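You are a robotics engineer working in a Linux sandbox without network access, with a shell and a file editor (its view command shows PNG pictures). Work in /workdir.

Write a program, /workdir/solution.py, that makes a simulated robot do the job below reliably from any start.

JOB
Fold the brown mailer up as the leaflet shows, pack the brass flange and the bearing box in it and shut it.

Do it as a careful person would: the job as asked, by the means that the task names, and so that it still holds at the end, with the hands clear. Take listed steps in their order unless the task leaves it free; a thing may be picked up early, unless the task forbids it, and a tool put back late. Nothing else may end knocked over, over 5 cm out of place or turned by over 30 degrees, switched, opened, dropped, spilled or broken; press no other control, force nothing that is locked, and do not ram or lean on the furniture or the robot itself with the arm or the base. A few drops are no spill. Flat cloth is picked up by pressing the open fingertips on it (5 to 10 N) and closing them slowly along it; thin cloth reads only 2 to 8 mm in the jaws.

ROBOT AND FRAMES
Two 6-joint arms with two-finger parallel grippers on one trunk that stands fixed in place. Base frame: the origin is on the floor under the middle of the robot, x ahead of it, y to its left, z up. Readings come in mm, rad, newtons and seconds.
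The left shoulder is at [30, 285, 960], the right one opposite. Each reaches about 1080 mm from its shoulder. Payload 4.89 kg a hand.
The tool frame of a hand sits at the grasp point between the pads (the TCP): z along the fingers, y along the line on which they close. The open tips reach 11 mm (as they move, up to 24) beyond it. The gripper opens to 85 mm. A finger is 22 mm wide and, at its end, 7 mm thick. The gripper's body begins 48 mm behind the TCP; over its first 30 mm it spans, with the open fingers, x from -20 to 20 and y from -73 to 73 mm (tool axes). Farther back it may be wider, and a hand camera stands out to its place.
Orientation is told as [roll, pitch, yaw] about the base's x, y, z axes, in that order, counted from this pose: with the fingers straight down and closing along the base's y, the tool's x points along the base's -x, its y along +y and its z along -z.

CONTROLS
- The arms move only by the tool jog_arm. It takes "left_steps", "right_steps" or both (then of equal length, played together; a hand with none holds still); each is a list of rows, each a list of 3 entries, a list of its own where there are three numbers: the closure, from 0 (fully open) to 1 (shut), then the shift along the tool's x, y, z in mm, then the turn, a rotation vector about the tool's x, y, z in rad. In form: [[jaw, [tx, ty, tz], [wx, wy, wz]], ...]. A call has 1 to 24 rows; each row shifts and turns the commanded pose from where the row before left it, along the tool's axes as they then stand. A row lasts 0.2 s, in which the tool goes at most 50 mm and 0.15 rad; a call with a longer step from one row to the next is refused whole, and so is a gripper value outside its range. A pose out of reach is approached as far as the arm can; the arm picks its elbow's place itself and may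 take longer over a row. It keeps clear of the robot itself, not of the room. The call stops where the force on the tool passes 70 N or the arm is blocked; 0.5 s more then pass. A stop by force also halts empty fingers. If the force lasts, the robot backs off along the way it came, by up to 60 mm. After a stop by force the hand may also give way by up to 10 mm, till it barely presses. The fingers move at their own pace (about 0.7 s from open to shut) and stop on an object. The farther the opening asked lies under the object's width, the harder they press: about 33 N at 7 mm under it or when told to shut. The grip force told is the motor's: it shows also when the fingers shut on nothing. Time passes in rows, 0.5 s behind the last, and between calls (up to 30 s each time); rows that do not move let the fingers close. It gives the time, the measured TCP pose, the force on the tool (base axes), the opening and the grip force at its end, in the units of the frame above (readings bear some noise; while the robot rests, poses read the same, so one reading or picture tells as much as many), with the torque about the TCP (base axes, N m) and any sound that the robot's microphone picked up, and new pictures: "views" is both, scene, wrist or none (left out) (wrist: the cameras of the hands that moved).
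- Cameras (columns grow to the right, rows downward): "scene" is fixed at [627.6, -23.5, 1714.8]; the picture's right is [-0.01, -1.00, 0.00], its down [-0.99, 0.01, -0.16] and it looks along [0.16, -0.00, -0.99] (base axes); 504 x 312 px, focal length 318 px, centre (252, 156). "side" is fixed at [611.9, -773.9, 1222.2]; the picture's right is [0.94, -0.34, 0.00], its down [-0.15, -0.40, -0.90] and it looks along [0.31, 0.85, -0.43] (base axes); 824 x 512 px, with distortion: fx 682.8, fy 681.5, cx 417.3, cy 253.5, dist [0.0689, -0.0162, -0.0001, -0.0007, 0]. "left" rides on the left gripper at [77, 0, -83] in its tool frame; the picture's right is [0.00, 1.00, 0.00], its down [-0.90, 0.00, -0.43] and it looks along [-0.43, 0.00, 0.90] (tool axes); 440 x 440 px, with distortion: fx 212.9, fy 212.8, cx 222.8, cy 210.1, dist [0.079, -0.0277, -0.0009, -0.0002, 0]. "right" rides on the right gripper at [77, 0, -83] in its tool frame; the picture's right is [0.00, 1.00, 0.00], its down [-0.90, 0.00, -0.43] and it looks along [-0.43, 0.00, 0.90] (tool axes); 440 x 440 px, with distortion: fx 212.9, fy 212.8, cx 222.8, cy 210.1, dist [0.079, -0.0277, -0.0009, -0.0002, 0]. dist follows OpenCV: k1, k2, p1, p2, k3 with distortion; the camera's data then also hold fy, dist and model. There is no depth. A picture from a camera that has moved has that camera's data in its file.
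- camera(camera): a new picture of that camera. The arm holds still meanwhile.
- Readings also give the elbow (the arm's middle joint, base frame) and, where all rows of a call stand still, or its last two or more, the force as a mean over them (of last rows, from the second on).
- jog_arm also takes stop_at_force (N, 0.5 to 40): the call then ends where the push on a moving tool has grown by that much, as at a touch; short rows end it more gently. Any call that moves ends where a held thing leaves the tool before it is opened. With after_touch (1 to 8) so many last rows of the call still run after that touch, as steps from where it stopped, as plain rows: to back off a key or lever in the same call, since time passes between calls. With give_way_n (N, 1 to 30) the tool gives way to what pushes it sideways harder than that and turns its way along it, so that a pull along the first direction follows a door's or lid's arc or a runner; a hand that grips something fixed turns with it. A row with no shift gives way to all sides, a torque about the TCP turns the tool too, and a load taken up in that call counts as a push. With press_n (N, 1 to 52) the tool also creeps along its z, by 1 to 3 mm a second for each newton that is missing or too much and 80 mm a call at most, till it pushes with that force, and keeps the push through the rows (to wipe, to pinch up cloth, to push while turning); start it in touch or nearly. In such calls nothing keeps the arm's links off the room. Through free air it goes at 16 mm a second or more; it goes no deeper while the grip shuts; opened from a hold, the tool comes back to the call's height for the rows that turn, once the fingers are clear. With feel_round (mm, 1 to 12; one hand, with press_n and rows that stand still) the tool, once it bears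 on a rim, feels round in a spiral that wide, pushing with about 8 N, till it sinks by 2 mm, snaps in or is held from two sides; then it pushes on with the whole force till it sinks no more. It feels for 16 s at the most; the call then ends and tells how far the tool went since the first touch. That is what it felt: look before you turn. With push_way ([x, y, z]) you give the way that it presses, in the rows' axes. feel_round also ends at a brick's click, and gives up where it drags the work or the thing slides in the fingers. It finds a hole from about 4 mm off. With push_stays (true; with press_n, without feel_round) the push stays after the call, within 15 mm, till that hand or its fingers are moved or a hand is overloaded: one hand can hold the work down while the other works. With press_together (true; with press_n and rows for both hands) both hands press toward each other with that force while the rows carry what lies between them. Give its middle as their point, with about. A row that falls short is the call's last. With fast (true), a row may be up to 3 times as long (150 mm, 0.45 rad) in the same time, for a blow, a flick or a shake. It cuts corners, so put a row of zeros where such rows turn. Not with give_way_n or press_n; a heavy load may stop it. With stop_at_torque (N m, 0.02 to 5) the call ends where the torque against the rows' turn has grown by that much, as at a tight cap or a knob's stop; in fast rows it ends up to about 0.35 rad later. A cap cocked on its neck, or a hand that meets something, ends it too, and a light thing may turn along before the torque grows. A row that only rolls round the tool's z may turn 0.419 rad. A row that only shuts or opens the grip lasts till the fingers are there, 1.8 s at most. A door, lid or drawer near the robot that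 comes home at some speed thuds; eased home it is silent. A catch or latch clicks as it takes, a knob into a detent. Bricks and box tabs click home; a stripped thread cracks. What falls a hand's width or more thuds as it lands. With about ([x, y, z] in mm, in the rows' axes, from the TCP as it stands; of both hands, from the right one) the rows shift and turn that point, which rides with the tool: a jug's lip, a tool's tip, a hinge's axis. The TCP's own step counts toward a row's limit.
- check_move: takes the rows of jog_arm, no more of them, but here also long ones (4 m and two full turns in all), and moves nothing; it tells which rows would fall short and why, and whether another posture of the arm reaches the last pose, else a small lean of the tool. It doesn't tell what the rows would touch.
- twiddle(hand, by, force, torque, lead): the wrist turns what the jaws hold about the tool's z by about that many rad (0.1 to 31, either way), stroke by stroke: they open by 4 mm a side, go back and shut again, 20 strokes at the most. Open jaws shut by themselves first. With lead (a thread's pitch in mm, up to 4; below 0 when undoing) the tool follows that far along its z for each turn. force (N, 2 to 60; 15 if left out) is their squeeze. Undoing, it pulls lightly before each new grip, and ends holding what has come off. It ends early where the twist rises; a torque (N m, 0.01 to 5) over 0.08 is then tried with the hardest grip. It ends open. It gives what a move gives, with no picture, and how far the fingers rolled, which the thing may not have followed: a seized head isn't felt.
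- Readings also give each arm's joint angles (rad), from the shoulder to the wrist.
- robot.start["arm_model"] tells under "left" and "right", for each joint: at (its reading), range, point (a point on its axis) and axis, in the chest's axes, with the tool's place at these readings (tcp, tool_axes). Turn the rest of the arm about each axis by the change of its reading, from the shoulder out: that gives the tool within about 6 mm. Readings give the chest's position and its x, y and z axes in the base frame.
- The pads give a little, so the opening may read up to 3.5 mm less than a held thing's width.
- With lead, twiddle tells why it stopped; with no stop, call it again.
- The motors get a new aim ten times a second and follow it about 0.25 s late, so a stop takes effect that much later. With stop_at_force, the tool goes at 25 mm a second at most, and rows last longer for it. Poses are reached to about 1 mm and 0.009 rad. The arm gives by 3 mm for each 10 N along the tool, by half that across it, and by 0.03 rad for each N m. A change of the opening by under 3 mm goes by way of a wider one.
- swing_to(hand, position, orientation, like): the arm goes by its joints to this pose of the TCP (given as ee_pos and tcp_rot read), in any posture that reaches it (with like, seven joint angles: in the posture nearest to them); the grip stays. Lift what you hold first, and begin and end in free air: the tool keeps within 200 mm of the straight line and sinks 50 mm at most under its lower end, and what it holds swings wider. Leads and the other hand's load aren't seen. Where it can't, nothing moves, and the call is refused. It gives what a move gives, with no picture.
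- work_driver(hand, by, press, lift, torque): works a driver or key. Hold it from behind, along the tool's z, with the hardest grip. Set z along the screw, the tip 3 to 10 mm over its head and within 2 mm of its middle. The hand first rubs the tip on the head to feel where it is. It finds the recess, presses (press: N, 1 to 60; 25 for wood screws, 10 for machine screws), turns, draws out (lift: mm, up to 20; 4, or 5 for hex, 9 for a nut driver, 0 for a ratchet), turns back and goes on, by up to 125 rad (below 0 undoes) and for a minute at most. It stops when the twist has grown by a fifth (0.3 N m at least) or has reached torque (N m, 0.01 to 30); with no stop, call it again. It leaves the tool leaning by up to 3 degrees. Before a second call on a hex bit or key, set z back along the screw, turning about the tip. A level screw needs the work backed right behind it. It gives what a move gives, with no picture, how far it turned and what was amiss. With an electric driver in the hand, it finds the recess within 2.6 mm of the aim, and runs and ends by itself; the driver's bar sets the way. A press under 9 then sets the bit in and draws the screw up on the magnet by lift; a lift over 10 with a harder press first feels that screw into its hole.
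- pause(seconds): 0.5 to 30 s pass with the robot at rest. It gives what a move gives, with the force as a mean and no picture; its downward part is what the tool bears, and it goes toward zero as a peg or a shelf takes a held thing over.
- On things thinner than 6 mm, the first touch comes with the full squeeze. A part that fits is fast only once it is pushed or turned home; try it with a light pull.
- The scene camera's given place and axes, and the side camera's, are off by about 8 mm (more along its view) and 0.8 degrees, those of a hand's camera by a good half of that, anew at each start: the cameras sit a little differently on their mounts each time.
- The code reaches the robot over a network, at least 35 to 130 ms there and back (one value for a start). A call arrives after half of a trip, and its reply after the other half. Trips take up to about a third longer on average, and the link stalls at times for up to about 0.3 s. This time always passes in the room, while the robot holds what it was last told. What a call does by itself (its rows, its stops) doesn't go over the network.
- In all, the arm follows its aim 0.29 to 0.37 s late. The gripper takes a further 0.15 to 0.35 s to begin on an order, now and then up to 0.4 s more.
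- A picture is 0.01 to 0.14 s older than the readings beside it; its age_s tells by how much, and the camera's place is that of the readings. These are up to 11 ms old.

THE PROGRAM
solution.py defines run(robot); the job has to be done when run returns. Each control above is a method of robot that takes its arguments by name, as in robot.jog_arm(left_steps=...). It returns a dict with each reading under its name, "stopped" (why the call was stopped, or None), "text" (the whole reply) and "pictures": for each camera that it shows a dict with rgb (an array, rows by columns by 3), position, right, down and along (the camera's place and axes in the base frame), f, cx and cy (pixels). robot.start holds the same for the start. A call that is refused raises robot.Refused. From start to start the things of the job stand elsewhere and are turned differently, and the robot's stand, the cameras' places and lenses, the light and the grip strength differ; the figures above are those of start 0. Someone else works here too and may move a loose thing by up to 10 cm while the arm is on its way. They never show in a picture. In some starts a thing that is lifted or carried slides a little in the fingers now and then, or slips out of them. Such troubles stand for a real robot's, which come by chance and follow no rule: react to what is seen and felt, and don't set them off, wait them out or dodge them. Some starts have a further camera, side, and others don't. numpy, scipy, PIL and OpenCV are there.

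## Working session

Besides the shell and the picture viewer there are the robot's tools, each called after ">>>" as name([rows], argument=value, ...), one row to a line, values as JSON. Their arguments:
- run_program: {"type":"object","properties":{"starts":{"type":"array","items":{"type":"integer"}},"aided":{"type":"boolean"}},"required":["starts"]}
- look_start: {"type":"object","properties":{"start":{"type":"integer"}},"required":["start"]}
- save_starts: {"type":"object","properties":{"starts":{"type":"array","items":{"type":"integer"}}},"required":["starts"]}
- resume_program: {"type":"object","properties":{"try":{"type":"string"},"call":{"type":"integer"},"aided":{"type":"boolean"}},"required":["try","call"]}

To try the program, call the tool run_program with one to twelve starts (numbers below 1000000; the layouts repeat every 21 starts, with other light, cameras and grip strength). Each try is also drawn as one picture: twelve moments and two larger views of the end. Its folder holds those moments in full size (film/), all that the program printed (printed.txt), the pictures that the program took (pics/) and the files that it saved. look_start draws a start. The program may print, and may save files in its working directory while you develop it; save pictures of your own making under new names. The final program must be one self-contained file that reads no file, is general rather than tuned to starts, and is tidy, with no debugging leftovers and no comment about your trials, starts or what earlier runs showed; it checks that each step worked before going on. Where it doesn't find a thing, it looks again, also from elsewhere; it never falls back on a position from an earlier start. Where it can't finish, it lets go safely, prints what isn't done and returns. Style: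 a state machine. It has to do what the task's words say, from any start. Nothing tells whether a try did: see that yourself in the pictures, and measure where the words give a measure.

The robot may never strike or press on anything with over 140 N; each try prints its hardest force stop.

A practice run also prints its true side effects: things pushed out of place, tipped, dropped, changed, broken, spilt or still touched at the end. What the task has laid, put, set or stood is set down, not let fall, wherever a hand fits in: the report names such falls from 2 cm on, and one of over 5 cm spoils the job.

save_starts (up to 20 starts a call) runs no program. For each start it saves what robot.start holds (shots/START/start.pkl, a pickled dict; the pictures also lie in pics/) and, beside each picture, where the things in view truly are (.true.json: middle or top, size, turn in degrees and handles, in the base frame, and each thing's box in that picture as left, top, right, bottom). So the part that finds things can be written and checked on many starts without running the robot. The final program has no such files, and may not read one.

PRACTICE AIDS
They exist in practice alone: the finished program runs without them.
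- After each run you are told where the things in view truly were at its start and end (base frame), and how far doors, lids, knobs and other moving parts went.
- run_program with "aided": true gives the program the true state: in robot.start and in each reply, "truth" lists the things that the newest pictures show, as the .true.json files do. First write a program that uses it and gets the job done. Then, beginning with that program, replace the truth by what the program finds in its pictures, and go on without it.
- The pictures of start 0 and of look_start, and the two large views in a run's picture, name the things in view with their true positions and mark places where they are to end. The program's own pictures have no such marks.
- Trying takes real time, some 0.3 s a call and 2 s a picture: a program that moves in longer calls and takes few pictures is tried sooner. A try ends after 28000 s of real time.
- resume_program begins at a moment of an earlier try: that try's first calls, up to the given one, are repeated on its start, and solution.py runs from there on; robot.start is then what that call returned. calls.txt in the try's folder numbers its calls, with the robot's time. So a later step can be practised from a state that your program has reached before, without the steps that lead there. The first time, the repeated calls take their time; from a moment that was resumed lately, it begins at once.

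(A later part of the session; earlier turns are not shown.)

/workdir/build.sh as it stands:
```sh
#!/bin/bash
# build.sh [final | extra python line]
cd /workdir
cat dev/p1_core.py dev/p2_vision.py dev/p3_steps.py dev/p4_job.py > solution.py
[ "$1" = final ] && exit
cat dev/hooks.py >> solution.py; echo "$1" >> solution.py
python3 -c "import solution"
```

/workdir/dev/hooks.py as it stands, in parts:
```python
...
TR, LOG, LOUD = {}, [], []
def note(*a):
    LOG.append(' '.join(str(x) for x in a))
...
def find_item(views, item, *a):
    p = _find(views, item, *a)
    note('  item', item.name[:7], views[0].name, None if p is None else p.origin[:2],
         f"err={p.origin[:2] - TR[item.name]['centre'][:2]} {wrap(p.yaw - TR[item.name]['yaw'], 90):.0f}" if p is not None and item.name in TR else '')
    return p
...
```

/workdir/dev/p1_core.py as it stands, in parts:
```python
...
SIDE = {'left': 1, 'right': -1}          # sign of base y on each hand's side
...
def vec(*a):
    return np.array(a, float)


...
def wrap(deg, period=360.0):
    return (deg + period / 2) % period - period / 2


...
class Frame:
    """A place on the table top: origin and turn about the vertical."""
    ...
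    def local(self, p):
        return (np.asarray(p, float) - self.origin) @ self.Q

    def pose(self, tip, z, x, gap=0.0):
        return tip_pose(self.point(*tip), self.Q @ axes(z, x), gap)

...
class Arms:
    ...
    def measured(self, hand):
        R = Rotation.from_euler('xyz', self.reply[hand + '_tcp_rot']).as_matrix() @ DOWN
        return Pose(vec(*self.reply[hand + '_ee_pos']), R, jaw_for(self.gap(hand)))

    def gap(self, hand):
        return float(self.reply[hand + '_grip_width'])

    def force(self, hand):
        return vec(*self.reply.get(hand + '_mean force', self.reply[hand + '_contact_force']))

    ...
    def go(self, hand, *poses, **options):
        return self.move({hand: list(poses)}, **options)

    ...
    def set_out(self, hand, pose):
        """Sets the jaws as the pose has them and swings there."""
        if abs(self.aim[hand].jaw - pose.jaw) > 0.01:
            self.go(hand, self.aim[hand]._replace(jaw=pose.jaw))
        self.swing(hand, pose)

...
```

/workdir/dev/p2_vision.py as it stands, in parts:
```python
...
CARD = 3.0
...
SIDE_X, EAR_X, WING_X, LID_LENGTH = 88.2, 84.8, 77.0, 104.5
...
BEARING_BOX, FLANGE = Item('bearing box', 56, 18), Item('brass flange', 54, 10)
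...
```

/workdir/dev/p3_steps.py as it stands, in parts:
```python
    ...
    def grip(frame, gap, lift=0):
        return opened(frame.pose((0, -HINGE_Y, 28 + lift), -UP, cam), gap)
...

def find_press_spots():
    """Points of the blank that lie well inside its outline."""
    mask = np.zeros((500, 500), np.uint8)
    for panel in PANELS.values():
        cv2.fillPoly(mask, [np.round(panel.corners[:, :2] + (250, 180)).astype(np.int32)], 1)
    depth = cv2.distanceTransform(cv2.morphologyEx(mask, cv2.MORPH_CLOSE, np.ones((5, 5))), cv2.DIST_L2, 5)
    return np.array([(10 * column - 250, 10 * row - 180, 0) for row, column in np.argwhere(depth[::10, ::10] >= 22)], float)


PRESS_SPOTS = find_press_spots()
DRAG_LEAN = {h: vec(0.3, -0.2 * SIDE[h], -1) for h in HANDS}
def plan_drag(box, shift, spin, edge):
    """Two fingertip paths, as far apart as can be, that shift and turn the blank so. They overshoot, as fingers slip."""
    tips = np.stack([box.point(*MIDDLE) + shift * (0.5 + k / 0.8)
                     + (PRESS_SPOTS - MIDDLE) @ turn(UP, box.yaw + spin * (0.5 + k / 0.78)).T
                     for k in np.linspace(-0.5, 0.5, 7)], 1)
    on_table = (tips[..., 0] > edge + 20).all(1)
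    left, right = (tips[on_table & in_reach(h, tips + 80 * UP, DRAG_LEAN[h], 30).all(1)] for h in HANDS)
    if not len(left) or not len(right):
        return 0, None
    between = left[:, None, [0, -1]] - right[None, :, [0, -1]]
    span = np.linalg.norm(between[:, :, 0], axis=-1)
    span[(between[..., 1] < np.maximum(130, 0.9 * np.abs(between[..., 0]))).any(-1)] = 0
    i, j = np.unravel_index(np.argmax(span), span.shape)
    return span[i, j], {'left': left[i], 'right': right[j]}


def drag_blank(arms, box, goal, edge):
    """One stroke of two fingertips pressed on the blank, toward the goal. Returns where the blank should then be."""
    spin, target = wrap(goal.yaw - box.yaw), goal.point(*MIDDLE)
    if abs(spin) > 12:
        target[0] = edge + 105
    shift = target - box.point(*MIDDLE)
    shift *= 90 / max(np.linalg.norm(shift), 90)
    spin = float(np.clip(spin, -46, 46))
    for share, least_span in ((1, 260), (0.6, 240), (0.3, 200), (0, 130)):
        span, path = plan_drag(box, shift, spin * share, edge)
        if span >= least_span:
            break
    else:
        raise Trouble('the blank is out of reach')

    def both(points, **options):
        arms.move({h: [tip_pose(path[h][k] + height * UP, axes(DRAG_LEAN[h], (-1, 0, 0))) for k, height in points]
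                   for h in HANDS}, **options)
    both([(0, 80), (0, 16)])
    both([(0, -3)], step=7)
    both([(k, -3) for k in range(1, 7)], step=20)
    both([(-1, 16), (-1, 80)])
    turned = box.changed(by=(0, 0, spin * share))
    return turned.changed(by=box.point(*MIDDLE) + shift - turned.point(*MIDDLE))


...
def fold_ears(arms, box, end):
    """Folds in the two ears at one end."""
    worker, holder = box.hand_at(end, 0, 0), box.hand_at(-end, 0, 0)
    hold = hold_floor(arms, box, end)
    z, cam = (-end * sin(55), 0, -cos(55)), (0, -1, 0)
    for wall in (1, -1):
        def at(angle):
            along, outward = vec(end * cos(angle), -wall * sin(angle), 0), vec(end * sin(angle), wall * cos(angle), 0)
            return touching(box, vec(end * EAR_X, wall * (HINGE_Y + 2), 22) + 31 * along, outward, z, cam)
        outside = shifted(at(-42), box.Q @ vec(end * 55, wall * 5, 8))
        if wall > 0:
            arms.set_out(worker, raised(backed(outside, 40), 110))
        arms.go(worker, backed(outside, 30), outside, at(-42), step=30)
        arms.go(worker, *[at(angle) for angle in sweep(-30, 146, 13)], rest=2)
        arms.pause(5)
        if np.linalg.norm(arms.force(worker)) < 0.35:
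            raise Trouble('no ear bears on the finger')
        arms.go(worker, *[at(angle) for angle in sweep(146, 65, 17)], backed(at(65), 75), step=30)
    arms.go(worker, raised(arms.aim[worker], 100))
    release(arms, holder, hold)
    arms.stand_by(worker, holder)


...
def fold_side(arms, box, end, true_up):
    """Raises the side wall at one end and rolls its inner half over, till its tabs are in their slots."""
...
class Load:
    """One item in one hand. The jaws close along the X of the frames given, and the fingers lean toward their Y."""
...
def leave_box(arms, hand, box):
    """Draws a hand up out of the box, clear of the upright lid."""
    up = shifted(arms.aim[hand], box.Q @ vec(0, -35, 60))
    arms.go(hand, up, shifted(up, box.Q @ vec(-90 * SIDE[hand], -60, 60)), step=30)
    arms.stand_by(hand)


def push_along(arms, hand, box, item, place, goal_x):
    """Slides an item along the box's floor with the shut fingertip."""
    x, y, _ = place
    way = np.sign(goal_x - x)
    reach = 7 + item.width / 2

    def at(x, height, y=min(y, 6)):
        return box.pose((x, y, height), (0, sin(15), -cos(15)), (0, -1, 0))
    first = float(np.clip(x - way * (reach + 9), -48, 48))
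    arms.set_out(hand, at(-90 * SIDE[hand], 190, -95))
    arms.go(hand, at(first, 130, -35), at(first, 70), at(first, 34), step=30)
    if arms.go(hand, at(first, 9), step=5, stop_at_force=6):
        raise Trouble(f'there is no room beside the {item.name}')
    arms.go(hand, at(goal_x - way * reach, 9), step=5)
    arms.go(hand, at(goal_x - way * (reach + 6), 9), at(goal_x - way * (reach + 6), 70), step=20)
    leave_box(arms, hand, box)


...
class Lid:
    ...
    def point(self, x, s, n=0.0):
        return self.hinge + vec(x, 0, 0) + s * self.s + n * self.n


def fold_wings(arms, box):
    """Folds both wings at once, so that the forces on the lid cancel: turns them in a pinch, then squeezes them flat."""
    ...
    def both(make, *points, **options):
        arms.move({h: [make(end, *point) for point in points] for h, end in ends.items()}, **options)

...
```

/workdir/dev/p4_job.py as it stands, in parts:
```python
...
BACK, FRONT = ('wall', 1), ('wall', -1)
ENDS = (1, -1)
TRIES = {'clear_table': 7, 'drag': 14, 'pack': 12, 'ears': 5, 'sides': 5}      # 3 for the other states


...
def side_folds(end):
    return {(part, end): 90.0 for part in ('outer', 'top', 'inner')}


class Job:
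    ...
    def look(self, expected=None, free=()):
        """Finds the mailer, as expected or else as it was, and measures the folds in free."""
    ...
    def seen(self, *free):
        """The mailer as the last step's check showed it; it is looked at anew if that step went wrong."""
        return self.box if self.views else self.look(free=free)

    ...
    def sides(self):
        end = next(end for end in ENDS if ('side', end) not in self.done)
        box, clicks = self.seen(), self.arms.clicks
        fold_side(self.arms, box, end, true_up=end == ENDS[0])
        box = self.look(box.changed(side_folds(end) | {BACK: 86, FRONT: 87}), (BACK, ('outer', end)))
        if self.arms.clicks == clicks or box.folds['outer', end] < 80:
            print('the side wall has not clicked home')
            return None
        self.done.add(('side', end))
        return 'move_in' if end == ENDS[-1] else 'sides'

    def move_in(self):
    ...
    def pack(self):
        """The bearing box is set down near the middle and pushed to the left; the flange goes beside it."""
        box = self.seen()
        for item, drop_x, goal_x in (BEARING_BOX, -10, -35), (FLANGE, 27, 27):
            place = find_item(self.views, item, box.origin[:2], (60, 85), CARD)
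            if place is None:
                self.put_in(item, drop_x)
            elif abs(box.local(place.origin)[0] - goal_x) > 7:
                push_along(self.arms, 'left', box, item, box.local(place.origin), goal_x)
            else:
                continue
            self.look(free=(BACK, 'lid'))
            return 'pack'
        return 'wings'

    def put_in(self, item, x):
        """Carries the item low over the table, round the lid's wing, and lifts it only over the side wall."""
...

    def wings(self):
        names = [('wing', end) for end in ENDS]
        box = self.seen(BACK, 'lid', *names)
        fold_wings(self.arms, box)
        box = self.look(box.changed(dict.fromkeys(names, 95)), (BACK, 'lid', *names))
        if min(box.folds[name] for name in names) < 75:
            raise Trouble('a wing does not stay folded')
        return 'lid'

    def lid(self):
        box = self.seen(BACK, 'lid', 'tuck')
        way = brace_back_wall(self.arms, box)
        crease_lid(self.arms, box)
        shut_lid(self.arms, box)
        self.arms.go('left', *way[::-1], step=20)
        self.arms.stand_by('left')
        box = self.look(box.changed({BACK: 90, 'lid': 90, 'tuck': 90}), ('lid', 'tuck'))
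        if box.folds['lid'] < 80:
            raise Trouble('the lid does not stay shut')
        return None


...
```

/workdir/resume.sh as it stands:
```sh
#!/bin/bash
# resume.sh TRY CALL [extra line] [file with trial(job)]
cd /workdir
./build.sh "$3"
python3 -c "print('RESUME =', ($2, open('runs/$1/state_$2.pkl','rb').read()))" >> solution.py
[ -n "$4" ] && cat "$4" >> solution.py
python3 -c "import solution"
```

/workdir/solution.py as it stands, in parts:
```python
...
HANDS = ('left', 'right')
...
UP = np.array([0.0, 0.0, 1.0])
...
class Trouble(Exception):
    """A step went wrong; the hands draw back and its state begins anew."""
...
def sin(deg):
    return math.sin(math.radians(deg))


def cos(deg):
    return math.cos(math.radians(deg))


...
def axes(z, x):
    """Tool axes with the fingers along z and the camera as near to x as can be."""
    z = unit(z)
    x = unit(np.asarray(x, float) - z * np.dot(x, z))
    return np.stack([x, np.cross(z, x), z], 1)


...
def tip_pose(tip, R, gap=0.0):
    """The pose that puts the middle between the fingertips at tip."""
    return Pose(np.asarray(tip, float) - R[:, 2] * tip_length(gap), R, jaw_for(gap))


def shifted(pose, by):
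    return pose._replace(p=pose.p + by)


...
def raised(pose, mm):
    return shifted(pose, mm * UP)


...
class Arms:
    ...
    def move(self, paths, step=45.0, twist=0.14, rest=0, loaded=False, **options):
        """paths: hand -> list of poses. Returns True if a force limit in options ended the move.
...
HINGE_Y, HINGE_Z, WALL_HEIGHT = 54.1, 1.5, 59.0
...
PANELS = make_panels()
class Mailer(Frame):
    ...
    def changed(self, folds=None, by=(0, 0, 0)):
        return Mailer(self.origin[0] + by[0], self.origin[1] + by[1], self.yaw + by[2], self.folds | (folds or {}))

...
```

View /workdir/view/a.png

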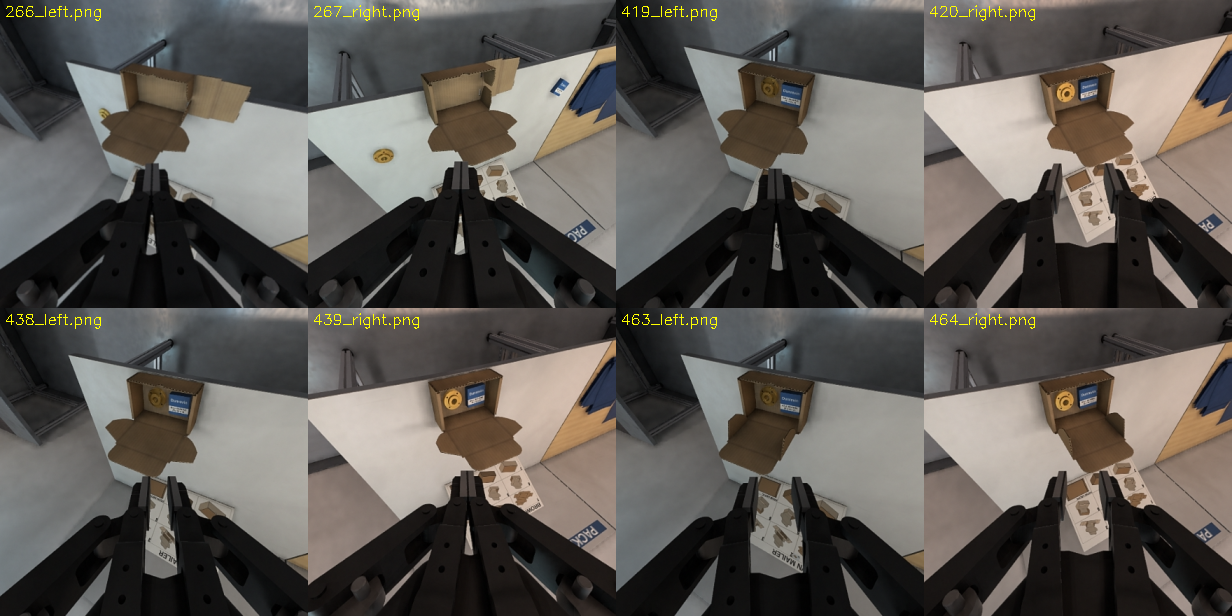

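```bash
cd /workdir && grep -E 'look c(313|3[2-9].)' runs/041_start3/log.txt | cut -c1-220; sed -n '375,390p' runs/041_start3/calls.txt | tr '\n' ';'; echo; sed -n '350,362p' runs/041_start4/calls.txt | tr '\n' ';' ; grep -n wings runs/041_start4/log.txt; for s in 0 1 2 3 4 5 6 9 10 15; do grep -A1 '^wings' runs/041_start$s/log.txt | tail -1 | cut -c1-120; done
```

```text
  look c313 t=560 [ 58.5 -30.1] -89.9 q=0.85 err=[-0.5  0.9] 0.1  | ear--=90 ear+-=89 ear-+=90 ear++=89 wing+=22
  look c338 t=599 [ 58.6 -30.5] -90.0 q=0.84 err=[-0.4  0.5] 0.0 wall+=84/84 lid=-0/-0 | ear--=90 ear+-=89 ear-+=90 ear++=89 wing+=22
  look c350 t=618 [ 58.5 -29.8] -90.0 q=0.84 err=[-0.5  1.2] 0.0 wall+=85/84 lid=-2/-0 | ear--=90 ear+-=89 ear-+=90 ear++=89 wing+=22
  look c375 t=656 [ 59.2 -29.3] -90.2 q=0.86 err=[0.2 1.7] -0.2 wall+=85/84 lid=-2/-0 | ear--=90 ear+-=89 ear-+=90 ear++=89 wing+=22
  look c393 t=687 [ 59.3 -16.3] -89.4 q=0.94 err=[0.3 1.7] -0.4 wall+=86/84 lid=-0/3 wing+=21/23 wing-=-4/-1 | ear--=90 ear+-=89 ear-+=90 ear++=89
375 656.3 s jog_arm;376 657.6 s jog_arm;377 660.1 s swing_to;378 661.6 s jog_arm;379 664.3 s swing_to;380 666.1 s jog_arm;381 668.0 s jog_arm;382 669.9 s jog_arm;383 670.9 s jog_arm;384 673.6 s swing_to;385 675.2 s jog_arm;386 677.1 s jog_arm;387 678.2 s jog_arm;388 680.7 s swing_to;389 682.2 s swing_to;390 683.6 s swing_to;
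350 663.3 s jog_arm;351 665.9 s jog_arm;352 668.7 s swing_to;353 671.8 s swing_to;354 673.2 s swing_to;355 674.7 s swing_to;356 674.8 s camera;357 675.0 s camera;358 678.0 s jog_arm;359 680.0 s swing_to;360 681.8 s jog_arm;361 683.2 s jog_arm;362 684.3 s jog_arm;60:wings c335
   STOP 406 stopped in row 4 (left hand): the held thing left the tool; the commanded pose is now the 
  look c369 t=675 [ 56.3 -30.4] -90.5 q=0.93 err=[-0.7 -0.4] -0.5 wall+=86/85 lid=-2/-1 wing+=95/93 wing-=92/93 | ear--=
  look c425 t=764 [ 58.7 -28.6] -89.8 q=0.94 err=[-0.3  0.4] 0.2 wall+=87/85 lid=-3/-1 wing+=95/94 wing-=95/94 | ear--=9
  look c393 t=687 [ 59.3 -16.3] -89.4 q=0.94 err=[0.3 1.7] -0.4 wall+=86/84 lid=-0/3 wing+=21/23 wing-=-4/-1 | ear--=90 
  look c358 t=678 [ 58.9 -30.9] -89.7 q=0.95 err=[-0.1  0.1] 0.3 wall+=87/86 lid=-2/-1 wing+=94/93 wing-=93/93 | ear--=9
   STOP 378 stopped in row 4 (left hand): the held thing left the tool; the commanded pose is now the 
  look c462 t=817 [ 60.1 -31.5] -90.1 q=0.95 err=[ 0.1 -0.5] -0.1 wall+=86/85 lid=-0/-0 wing+=93/92 wing-=93/92 | ear--=
  look c387 t=717 [ 58.8 -28.5] -89.7 q=0.95 err=[ 0.8 -0.5] 0.3 wall+=85/85 lid=-2/-1 wing+=94/94 wing-=97/95 | ear--=9
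  look c360 t=652 [ 61.2 -28.6] -89.4 q=0.93 err=[0.2 0.4] 0.6 wall+=87/86 lid=-2/-0 wing+=95/93 wing-=94/92 | ear--=90 
  look c376 t=686 [ 58.  -29.1] -89.7 q=0.92 err=[0.  0.9] 0.3 wall+=86/86 lid=-2/-1 wing+=96/96 wing-=96/96 | ear--=90 
```

```bash
cd /workdir && for s in 0 1 2 3 4 5 6 9 10 15; do echo "$s: $(grep -o 'look c[0-9]* \|wing[+-]=[0-9-]*\( \|$\)' runs/041_start$s/log.txt | tr -d '\n' | sed 's/look /\n/g' | grep wing | head -1)"; done; sed -n '/^back_wall/,/^move_in/p' runs/041_start3/log.txt | grep -v pause | cut -c1-170; ls runs/041_start3/film
```

```text
0: 
1: 
2: 
3: c175 wing+=21
4: 
5: 
6: 
9: 
10: 
15: 
back_wall c89
  look c118 t=192 [31.2 40.4] -179.0 q=0.96 err=[-0.8  1.4] 0.0 wall+=86/86 lid=2/1 | 
front_wall c118
  look c139 t=244 [30.9 38.3] -177.7 q=0.95 err=[-1.1  0.3] 0.3 wall-=87/87 wall+=85/86 | 
turn_round c139
  look c152 t=268 [11.8  2.6] -89.8 q=0.95 err=[-0.2  1.6] 0.2 wall+=83/86 | 
turn_round c152
ears c152
  look c175 t=320 [11.1  3.1] -90.0 q=0.90 err=[-0.9  2.1] 0.0 wall+=75/86 | wall-=80 wing+=21
ears c175
  look c198 t=371 [11.2  2.6] -89.9 q=0.90 err=[-0.8  1.6] 0.1 wall+=77/86 | wall-=80 wing+=21
sides c198
   STOP 221 stopped in row 3 (right hand): the held thing left the tool; the commanded pose is now the
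    230 heard: click, click
  look c241 t=448 [10.4  4.1] -90.2 q=0.88 err=[-0.6  1.1] -0.2 wall+=82/86 outer+=88/90 | ear-+=89 ear++=89 wing+=22
sides c241
   STOP 257 stopped in row 3 (left hand): the held thing left the tool; the commanded pose is now the 
    264 heard: click, click
  look c275 t=503 [12.   4.5] -90.1 q=0.86 err=[-0.   1.5] -0.1 wall+=82/86 outer-=87/90 | ear--=89 ear-+=89 ear++=89 wing+=22
move_in c275
00_0s.png
01_35s.png
02_61s.png
03_93s.png
04_133s.png
05_192s.png
06_299s.png
07_418s.png
08_528s.png
09_594s.png
10_692s.png
11_799s.png
```

```bash
cd /workdir && python3 - <<'E'
p='/workdir/dev/p3_steps.py'; s=open(p).read()
a=s.index("def find_press_spots"); b=s.index("PRESS_SPOTS = ")
s=s[:a]+'''def find_press_spots():
    """Points of the blank that lie well away from its edges and creases, where a fingertip would catch."""
    grid = [(x, y) for x in range(-210, 211, 10) for y in range(-115, 270, 10)]
    return np.array([(x, y, 0) for panel in PANELS.values() for x, y in grid
                     if cv2.pointPolygonTest(panel.corners[:, :2].astype(np.float32), (x, y), True) >= 19], float)


'''+s[b:]
s=s.replace("shift * (0.5 + k / 0.8)","shift * (0.5 + k / 0.82)").replace("spin * (0.5 + k / 0.78)","spin * (0.5 + k / 0.82)")
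a=s.index("    def both(points, **options):\n        arms.move({h: [tip_pose(path"); b=s.index("    turned = box.changed(by=(0, 0, spin * share))")
s=s[:a]+'''    def both(points, **options):
        return arms.move({h: [tip_pose(path[h][k] + height * UP, axes(DRAG_LEAN[h], (-1, 0, 0))) for k, height in points]
                          for h in HANDS}, **options)
    both([(0, 80), (0, 30)])
    caught = both([(0, 0.5)], step=5, stop_at_force=25) or both([(k, 0.5) for k in range(1, 7)], step=20, stop_at_force=25)
    arms.move({h: [raised(arms.aim[h], 16), raised(arms.aim[h], 80)] for h in HANDS})
    if caught:
        return box
'''+s[b:]
s=s.replace("""    z, cam = (-end * sin(55), 0, -cos(55)), (0, -1, 0)
    for wall in (1, -1):
        def at(angle):""","""    z, cam = (-end * sin(58), 0, -cos(58)), (0, -1, 0)
    for wall, first in (1, -34), (-1, -42):
        def at(angle):
            r = np.interp(angle, (50, 100), (38, 31))        # far out at first, to pass the lid's wing""")
s=s.replace("wall * (HINGE_Y + 2), 22) + 31 * along","wall * (HINGE_Y + 2), 22) + r * along")
s=s.replace("outside = shifted(at(-42),","outside = shifted(at(first),").replace("outside, at(-42), step=30)","outside, at(first), step=30)")
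open(p,'w').write(s)
p='/workdir/dev/p4_job.py'; s=open(p).read()
s=s.replace("'drag': 14","'drag': 20")
s=s.replace("""ENDS = (1, -1)
""","""ENDS = (1, -1)
WINGS = tuple(('wing', end) for end in ENDS)
""")
s=s.replace("""            self.look(free=(BACK, 'lid'))
            return 'pack'""","""            self.look(free=(BACK, 'lid', *WINGS))
            return 'pack'""")
a=s.index("    def wings(self):"); b=s.index("    def lid(self):")
s=s[:a]+'''    def wings(self):
        box = self.seen(BACK, 'lid', *WINGS)
        fold_wings(self.arms, box)
        box = self.look(box.changed(dict.fromkeys(WINGS, 95)), (BACK, 'lid', *WINGS))
        if min(box.folds[wing] for wing in WINGS) < 75:
            raise Trouble('a wing does not stay folded')
        return 'lid'

'''+s[b:]
s=s.replace("""        box, clicks = self.seen(), self.arms.clicks
        fold_side(self.arms, box, end, true_up=end == ENDS[0])
        box = self.look(box.changed(side_folds(end) | {BACK: 86, FRONT: 87}), (BACK, ('outer', end)))
        if self.arms.clicks == clicks or box.folds['outer', end] < 80:
            print('the side wall has not clicked home')
            return None
""","""        box, clicks = self.seen(), self.arms.clicks
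        fold_side(self.arms, box, end, true_up=end == ENDS[0])
        box = self.look(box.changed(side_folds(end) | {BACK: 86, FRONT: 87}), (BACK, ('outer', end)))
        if box.folds['outer', end] < 80:
            raise Trouble('the side wall has sprung back')
        if self.arms.clicks < clicks + 2 and ('pressed', end) not in self.done:
            self.done.add(('pressed', end))
            raise Trouble('the tabs were not heard to click home')
""")
open(p,'w').write(s)
E
./build.sh ""; python3 -c "
import solution as S; print(len(S.PRESS_SPOTS), S.PRESS_SPOTS[:,:2].min(0), S.PRESS_SPOTS[:,:2].max(0)); print([tuple(p[:2]) for p in S.PRESS_SPOTS.astype(int).tolist() if p[0]>85])"; grep -A3 -E 'TROUBLE (376|401)' runs/041_start6/log.txt | cut -c1-100; sed -n '/TROUBLE 401/,$p' runs/041_start6/log.txt | grep 'item brass' | head -3;  sed -n '396,403p' runs/041_start6/calls.txt
```

```text
309 [-190.  -85.] [190. 245.]
[(110, -85), (110, 85), (100, 155), (100, 165), (100, 175), (110, -35), (110, -25), (110, -15), (110, -5), (110, 5), (110, 15), (110, 25), (110, 35), (120, -35), (120, -25), (120, -15), (120, -5), (120, 5), (120, 15), (120, 25), (120, 35), (180, -25), (180, -15), (180, -5), (180, 5), (180, 15), (180, 25), (190, -25), (190, -15), (190, -5), (190, 5), (190, 15), (190, 25)]
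  TROUBLE 376 stopped in row 12 (right hand): the held thing left the tool; the commanded pose is no
pack c383
  look c388 t=694 [ 58.4 -29.3] -89.9 q=0.96 err=[ 0.4 -0.3] 0.1  | ear--=90 ear+-=89 ear-+=90 ear++
  item bearing left [640.9   9.2] err=[ 2.9 -1.8] -1
--
  TROUBLE 401 the brass flange is not in the jaws
   STOP 402 stopped in row 1 (right hand): the held thing left the tool; the commanded pose is now t
pack c409
  look c414 t=730 [ 58.1 -29.2] -89.8 q=0.95 err=[ 0.1 -0.2] 0.2  | ear--=90 ear+-=89 ear-+=90 ear++
  item brass f left None 
  item brass f scene [ 661.6 -247.7] err=[ 0.6 -2.7] 23
  item brass f right [ 660.6 -245.7] err=[-0.4 -0.7] -4
396 704.7 s jog_arm
397 706.8 s jog_arm
398 707.8 s jog_arm
399 709.8 s jog_arm
400 711.0 s jog_arm
401 713.1 s jog_arm
402 713.9 s jog_arm
403 714.9 s jog_arm
```

```bash
cd /workdir && grep -E '^(pack|wings|lid|move_in)' runs/041_start4/log.txt | tr '\n' ' '; python3 - <<'E'
p='/workdir/dev/p3_steps.py'; s=open(p).read()
s=s.replace('''def push_along(arms''','''def slide_item(arms, hand, box, item, place, goal):
    """Sets the shut fingertip on an item in or beside the box and draws it to the goal (X, Y)."""
    first = box.local(place.origin)[:2]
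    inside = abs(first[0]) < SIDE_X
    top = 18 + CARD * inside

    def at(spot, height):
        return box.pose((*(spot - (0, 6)), height), (0, sin(12), -cos(12)), (0, -1, 0))
    arms.set_out(hand, at(vec(-90 * SIDE[hand], -95), 190))
    arms.go(hand, at(vec(first[0], -35), 130), at(first, 75), step=30)
    if not arms.go(hand, at(first, top - 8), step=4, stop_at_force=4):
        raise Trouble(f'the {item.name} is not under the finger')
    arms.go(hand, at(first, top - 1.5))
    note('   slide F', arms.force(hand), box.local(arms.measured(hand).p))
    arms.go(hand, at(vec(*goal), top - 1.5), step=5, stop_at_force=15)
    note('   slide F', arms.force(hand))
    arms.go(hand, raised(arms.aim[hand], 8), raised(arms.aim[hand], 55), step=20)
    leave_box(arms, hand, box)


def push_along(arms''')
open(p,'w').write(s)
E
cat > dev/trial.py <<'E'
def trial(job):
    a = job.arms
    def tl(item):
        t = TR[item.name]; m = TR['']
        return Frame(*m['centre'][:2], m['yaw']).local((*t['centre'][:2], 740))[:2], f"{wrap(t['yaw'] - m['yaw'], 90):.0f}"
    def sl(item, goal, hand):
        box = job.look()
        place = find_item(job.views, item, box.origin[:2], (60, 85), CARD)
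        note('RES at', *tl(item), 'seen', box.local(place.origin)[:2], 'box', box.origin[:2], 'to', goal)
        slide_item(a, hand, box, item, place, goal)
    sl(BEARING_BOX, (-35, 4), 'left')
    sl(BEARING_BOX, (-52, -22), 'left')
    sl(BEARING_BOX, (-50, 22), 'left')
    sl(BEARING_BOX, (-35, 4), 'left')
    job.look(); note('RES', *tl(BEARING_BOX))
    job.put_in(FLANGE, 27)
    sl(FLANGE, (52, -24), 'right')
    sl(FLANGE, (45, 24), 'right')
    sl(FLANGE, (27, 4), 'right')
    job.look(); note('RES', *tl(FLANGE))
E
```

```text
move_in c260 move_in c273 pack c273 pack c298 pack c310 pack c335 wings c335 lid c358 
```

```bash
cd /workdir && ./resume.sh 041_start4 298 "" dev/trial.py
```

```text
(no output)
```

>>> resume_program(try="041_start4", call=298, aided=true)

```text
start 4: the program ran to its end; ended at 768 s after 122 calls; force stops 0; side effects: none; picture: runs/045_start4/film.png
truly, at the start (base frame, mm): brown mailer middle [765.0, 133.0, 741.0], turned -66.0 degrees; brass flange middle [682.0, -108.0, 748.0], turned 53.0 degrees; brown mailer inside top [768.0, 134.0, 743.0], turned -66.0 degrees; bearing box middle [802.0, 460.0, 749.0], turned -98.0 degrees; brown mailer right front ear middle [734.0, 0.0, 741.0], turned to -0.0 degrees (shut 90.0, open 0.0); brown mailer front wall middle [689.0, 99.0, 741.0], turned to 0.0 degrees (shut 90.0, open 0.0); brown mailer right wall top middle [826.0, -5.0, 741.0], turned to 0.0 degrees (shut 90.0, open 0.0); brown mailer right inner wall middle [840.0, -35.0, 741.0], turned to 0.0 degrees (shut 90.0, open 0.0); brown mailer right outer wall middle [813.0, 25.0, 741.0], turned to -0.0 degrees (shut 90.0, open 0.0)
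truly, at the end (base frame, mm): brown mailer middle [644.0, -1.0, 741.0], turned -90.0 degrees; brass flange middle [647.0, -31.0, 751.0], turned 36.0 degrees; brown mailer inside top [648.0, -1.0, 743.0], turned -90.0 degrees; bearing box middle [643.0, 24.0, 752.0], turned -92.0 degrees; brown mailer left lid wing middle [705.0, 98.0, 853.0], turned to -0.0 degrees (shut 90.0, open 0.0); brown mailer left wall top middle [643.0, 85.0, 800.0], turned to 92.2 degrees (shut 90.0, open 0.0); brown mailer right lid wing middle [706.0, -99.0, 853.0], turned to 0.2 degrees (shut 90.0, open 0.0); brown mailer right wall top middle [644.0, -86.0, 801.0], turned to 88.9 degrees (shut 90.0, open 0.0); brown mailer left front ear middle [613.0, 84.0, 770.0], turned to 89.5 degrees (shut 90.0, open 0.0); brown mailer right front ear middle [614.0, -86.0, 770.0], turned to 89.5 degrees (shut 90.0, open 0.0); brown mailer left outer wall middle [643.0, 88.0, 771.0], turned to 89.5 degrees (shut 90.0, open 0.0); brown mailer right outer wall middle [644.0, -89.0, 771.0], turned to 89.5 degrees (shut 90.0, open 0.0); brown mailer left inner wall middle [643.0, 81.0, 771.0], turned to 87.1 degrees (shut 90.0, open 0.0); brown mailer right inner wall middle [644.0, -82.0, 772.0], turned to 90.4 degrees (shut 90.0, open 0.0); brown mailer left back ear middle [676.0, 85.0, 771.0], turned to 89.4 degrees (shut 90.0, open 0.0); brown mailer right back ear middle [677.0, -86.0, 771.0], turned to 89.4 degrees (shut 90.0, open 0.0)
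truly, parts that move: brown mailer right front ear turns from 90 (shut) to 0 (open) degrees: -0 at the start, -27.9 to 140 on the way, 89.5 at the end; brown mailer front wall turns from 90 (shut) to 0 (open) degrees: 0 at the start, -0.1 to 147 on the way, 89.4 at the end; brown mailer right wall top turns from 90 (shut) to 0 (open) degrees: 0 at the start, 0 to 96.5 on the way, 88.9 at the end; brown mailer right inner wall turns from 90 (shut) to 0 (open) degrees: 0 at the start, 0 to 108.9 on the way, 90.4 at the end; brown mailer right outer wall turns from 90 (shut) to 0 (open) degrees: -0 at the start, -0 to 90.4 on the way, 89.5 at the end; brown mailer left inner wall turns from 90 (shut) to 0 (open) degrees: 0 at the start, 0 to 108.1 on the way, 87.1 at the end; brown mailer left front ear turns from 90 (shut) to 0 (open) degrees: -0 at the start, -27.9 to 143.5 on the way, 89.5 at the end; brown mailer left wall top turns from 90 (shut) to 0 (open) degrees: 0 at the start, -0.1 to 97.9 on the way, 92.2 at the end
```

```bash
cd /workdir && grep -E 'RES|slide|Error|TROUBLE|STOP' runs/045_start4/log.txt | cut -c1-150
```

```text
RES at [-10.   2.] 0 seen [-9.   5.5] box [637.1 -30.4] to (-35, 4)
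   slide F [-3.4  1.7  8.9] [-8.7 -5.7 46.4]
   slide F [-1.5  1.2  2.2]
RES at [-10.   2.] 0 seen [-9.5  5. ] box [639.4 -25.1] to (-52, -22)
   slide F [1.6 1.  5.7] [-9.5 -5.5 46.4]
   slide F [-0.1  0.5 -1. ]
RES at [-11.   2.] 0 seen [-9.5  5. ] box [635.3 -17.7] to (-50, 22)
   slide F [1.1 0.9 7.9] [-9.7 -5.7 46.7]
   slide F [-1.9  0.7  2.2]
RES at [-10.   2.] 0 seen [-9.5  5. ] box [642.9  -6.4] to (-35, 4)
   slide F [-1.6 -0.9  9.1] [-9.6 -5.9 46.4]
   slide F [ 1.1 -0.3  0.8]
RES [-11.   2.] 0
RES at [32. -0.] 38 seen [26.   7.2] box [644.2  -0.6] to (52, -24)
   slide F [-7.2 -3.3 35.6] [25.4 -3.1 60.6]
   slide F [-2.6 -1.7  7.1]
RES at [47. -9.] 40 seen [43.5 -4.7] box [644.1  -0.7] to (45, 24)
   slide F [ 1.6 -0.2  4.2] [ 43.7 -15.5  45.7]
   slide F [-3.   0.2  4.8]
RES at [48. 18.] 40 seen [49.1 19.2] box [644.3  -0.9] to (27, 4)
   slide F [1.9 0.9 3.6] [48.7  8.7 45.5]
   slide F [-0.3 -3.4  6.5]
RES [30.  3.] 36
```

```bash
cd /workdir && python3 - <<'E'
p='/workdir/dev/p3_steps.py'; s=open(p).read()
a=s.index("def slide_item"); b=s.index("def push_along")
s=s[:a]+s[b:]
open(p,'w').write(s)
E
cat > dev/trial.py <<'E'
def trial(job):
    a = job.arms
    def tl(item):
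        t = TR[item.name]; m = TR['']
        return Frame(*m['centre'][:2], m['yaw']).local((*t['centre'][:2], 740))[:2], f"{wrap(t['yaw'] - m['yaw'], 90):.0f}"
    def sl(item, goal, hand, pitch=4):
        box = job.look()
        place = find_item(job.views, item, box.origin[:2], (60, 85), CARD + 5)
        note('RES at', *tl(item), 'seen', box.local(place.origin)[:2], 'box', box.origin[:2], 'to', goal)
        L = Load(a, hand, item, place)
        yaw = box.yaw - 90 * SIDE[hand]
        L.z = vec(0, sin(pitch), -cos(pitch))
        f = Frame(*place.origin[:2], yaw + (wrap(place.yaw - yaw, 90) if item is BEARING_BOX else 0))
        g = Frame(*box.point(*goal, 0)[:2], yaw)
        op = L.grip.width + 10; h = L.grip.height + CARD + (2 if item is BEARING_BOX else 0)
        a.set_out(hand, L.at(Frame(*box.point(-90 * SIDE[hand], -95, 0)[:2], yaw), 0, 0, 190, op))
        a.go(hand, L.at(f, 0, 0, 110, op), L.at(f, 0, 0, 45, op), step=30)
        r = a.go(hand, L.at(f, 0, 0, h, op), step=4, stop_at_force=8)
        note('   slide down', r, a.force(hand), box.local(a.measured(hand).p))
        a.grip(hand, L.grip.shut, 3)
        note('   slide grip', a.gap(hand), a.force(hand))
        a.go(hand, L.at(f, 0, 0, h + 8), L.at(g, 0, 0, h + 8), step=8)
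        note('   slide moved', a.gap(hand), a.force(hand))
        r = a.go(hand, L.at(g, 0, 0, h - 7), step=3, stop_at_force=4)
        a.grip(hand, L.grip.width + 7, 3)
        note('   slide set', r, a.force(hand), box.local(a.measured(hand).p))
        a.go(hand, L.at(g, 0, 0, 70, L.grip.width + 7), step=20)
        leave_box(a, hand, box)
    sl(BEARING_BOX, (-50, 0), 'left')
    sl(BEARING_BOX, (-35, -8), 'left')
    sl(BEARING_BOX, (-35, 2), 'left')
    job.look(); note('RES', *tl(BEARING_BOX))
    job.put_in(FLANGE, 27)
    sl(FLANGE, (50, -8), 'right')
    sl(FLANGE, (27, 2), 'right')
    job.look(); note('RES', *tl(FLANGE))
E
./resume.sh 041_start4 298 "" dev/trial.py
```

```text
(no output)
```

>>> resume_program(try="041_start4", call=298, aided=true)

```text
start 4: the program ran to its end; ended at 758 s after 111 calls; force stops 0; side effects: none; picture: runs/046_start4/film.png
truly, at the start (base frame, mm): brown mailer middle [765.0, 133.0, 741.0], turned -66.0 degrees; brass flange middle [682.0, -108.0, 748.0], turned 53.0 degrees; brown mailer inside top [768.0, 134.0, 743.0], turned -66.0 degrees; bearing box middle [802.0, 460.0, 749.0], turned -98.0 degrees; brown mailer right front ear middle [734.0, 0.0, 741.0], turned to -0.0 degrees (shut 90.0, open 0.0); brown mailer front wall middle [689.0, 99.0, 741.0], turned to 0.0 degrees (shut 90.0, open 0.0); brown mailer right wall top middle [826.0, -5.0, 741.0], turned to 0.0 degrees (shut 90.0, open 0.0); brown mailer right inner wall middle [840.0, -35.0, 741.0], turned to 0.0 degrees (shut 90.0, open 0.0); brown mailer right outer wall middle [813.0, 25.0, 741.0], turned to -0.0 degrees (shut 90.0, open 0.0)
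truly, at the end (base frame, mm): brown mailer middle [650.0, -28.0, 741.0], turned -89.0 degrees; brass flange middle [650.0, -59.0, 751.0], turned 38.0 degrees; brown mailer inside top [654.0, -28.0, 743.0], turned -89.0 degrees; bearing box middle [648.0, 11.0, 752.0], turned -89.0 degrees; brown mailer right wall top middle [652.0, -114.0, 801.0], turned to 88.9 degrees (shut 90.0, open 0.0); brown mailer right lid wing middle [719.0, -126.0, 853.0], turned to 0.2 degrees (shut 90.0, open 0.0); brown mailer right outer wall middle [652.0, -117.0, 771.0], turned to 89.5 degrees (shut 90.0, open 0.0); brown mailer right inner wall middle [652.0, -110.0, 772.0], turned to 90.4 degrees (shut 90.0, open 0.0); brown mailer right back ear middle [685.0, -113.0, 772.0], turned to 89.4 degrees (shut 90.0, open 0.0); brown mailer left lid wing middle [714.0, 72.0, 853.0], turned to -0.0 degrees (shut 90.0, open 0.0); brown mailer left wall top middle [648.0, 57.0, 800.0], turned to 92.1 degrees (shut 90.0, open 0.0); brown mailer left outer wall middle [648.0, 60.0, 771.0], turned to 89.5 degrees (shut 90.0, open 0.0); brown mailer left inner wall middle [648.0, 53.0, 771.0], turned to 87.2 degrees (shut 90.0, open 0.0); brown mailer front wall middle [596.0, -30.0, 771.0], turned to 89.7 degrees (shut 90.0, open 0.0); brown mailer tuck flap middle [726.0, -27.0, 930.0], turned to 0.6 degrees (shut 90.0, open 0.0); brown mailer lid middle [716.0, -27.0, 852.0], turned to -1.6 degrees (shut 90.0, open 0.0)
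truly, parts that move: brown mailer right front ear turns from 90 (shut) to 0 (open) degrees: -0 at the start, -0 to -0 on the way, -0 at the end; brown mailer front wall turns from 90 (shut) to 0 (open) degrees: 0 at the start, 0 to 89.7 on the way, 89.7 at the end; brown mailer right wall top turns from 90 (shut) to 0 (open) degrees: 0 at the start, 0 to 88.9 on the way, 88.9 at the end; brown mailer right inner wall turns from 90 (shut) to 0 (open) degrees: 0 at the start, 0 to 90.4 on the way, 90.4 at the end; brown mailer right outer wall turns from 90 (shut) to 0 (open) degrees: -0 at the start, -0 to 89.5 on the way, 89.5 at the end; brown mailer right lid wing turns from 90 (shut) to 0 (open) degrees: 0.2 at the start, 0.2 to 0.2 on the way, 0.2 at the end; brown mailer right back ear turns from 90 (shut) to 0 (open) degrees: 89.4 at the start, 89.4 to 89.4 on the way, 89.4 at the end; brown mailer left lid wing turns from 90 (shut) to 0 (open) degrees: -0 at the start, -0 to -0 on the way, -0 at the end
```

```bash
cd /workdir && grep -E 'RES|slide|Error|TROUBLE|STOP' runs/046_start4/log.txt | cut -c1-150
```

```text
RES at [-10.   2.] 0 seen [-11.   4.] box [636.9 -30.3] to (-50, 0)
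   slide down True [-0.1  0.5  1.4] [-12.5   4.1  39.7]
   slide grip 46.1 [1.7 0.2 4.1]
   slide moved 45.7 [ 0.  -4.7  8.7]
   slide set True [-0.2 -0.7  0.8] [-51.3  -0.2  41.9]
RES at [-40.   -1.4] 0 seen [-39.5  -0.1] box [642.  -24.6] to (-35, -8)
   slide down True [ 0.4 -0.1  1.4] [-40.5   0.5  39.7]
   slide grip 45.4 [-1.2  0.3  5.7]
   slide moved 46.0 [2.3 2.1 6.6]
   slide set True [0.  0.1 0.4] [-37.2  -7.8  42.8]
RES at [-40.   -0.3] 0 seen [-39.    0.1] box [642.8 -26.7] to (-35, 2)
   slide down True [0.2 0.3 0.8] [-40.6  -0.4  39.6]
   slide grip 46.1 [-0.3  0.5  5.5]
   slide moved 48.2 [-2.8  2.2  9.4]
   slide set True [ 0.1 -0.1  0. ] [-37.2   2.3  43.5]
RES [-39.  -1.] 0
RES at [28. -0.] 38 seen [28.7 -2.1] box [649.  -27.3] to (50, -8)
   slide down False [-1.1 -0.1  0.8] [31.  -1.6 36.2]
   slide grip 31.6 [ 0.  -0.1  1.9]
   slide moved 31.6 [ 0.6  0.3 -2.1]
   slide set True [0.3 0.1 0. ] [52.4 -7.9 37.4]
RES at [49.1 -7.1] 38 seen [44.6 -7. ] box [647.4 -28.1] to (27, 2)
   slide down False [-0.5 -1.   3.5] [46.9 -6.5 38.3]
   slide grip 31.3 [-0.7 -0.2  5.1]
   slide moved 31.3 [-0.1  0.  -2.3]
   slide set True [-0.2 -0.  -0.2] [29.1  2.4 38.2]
RES [31.  -0.5] 37
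```

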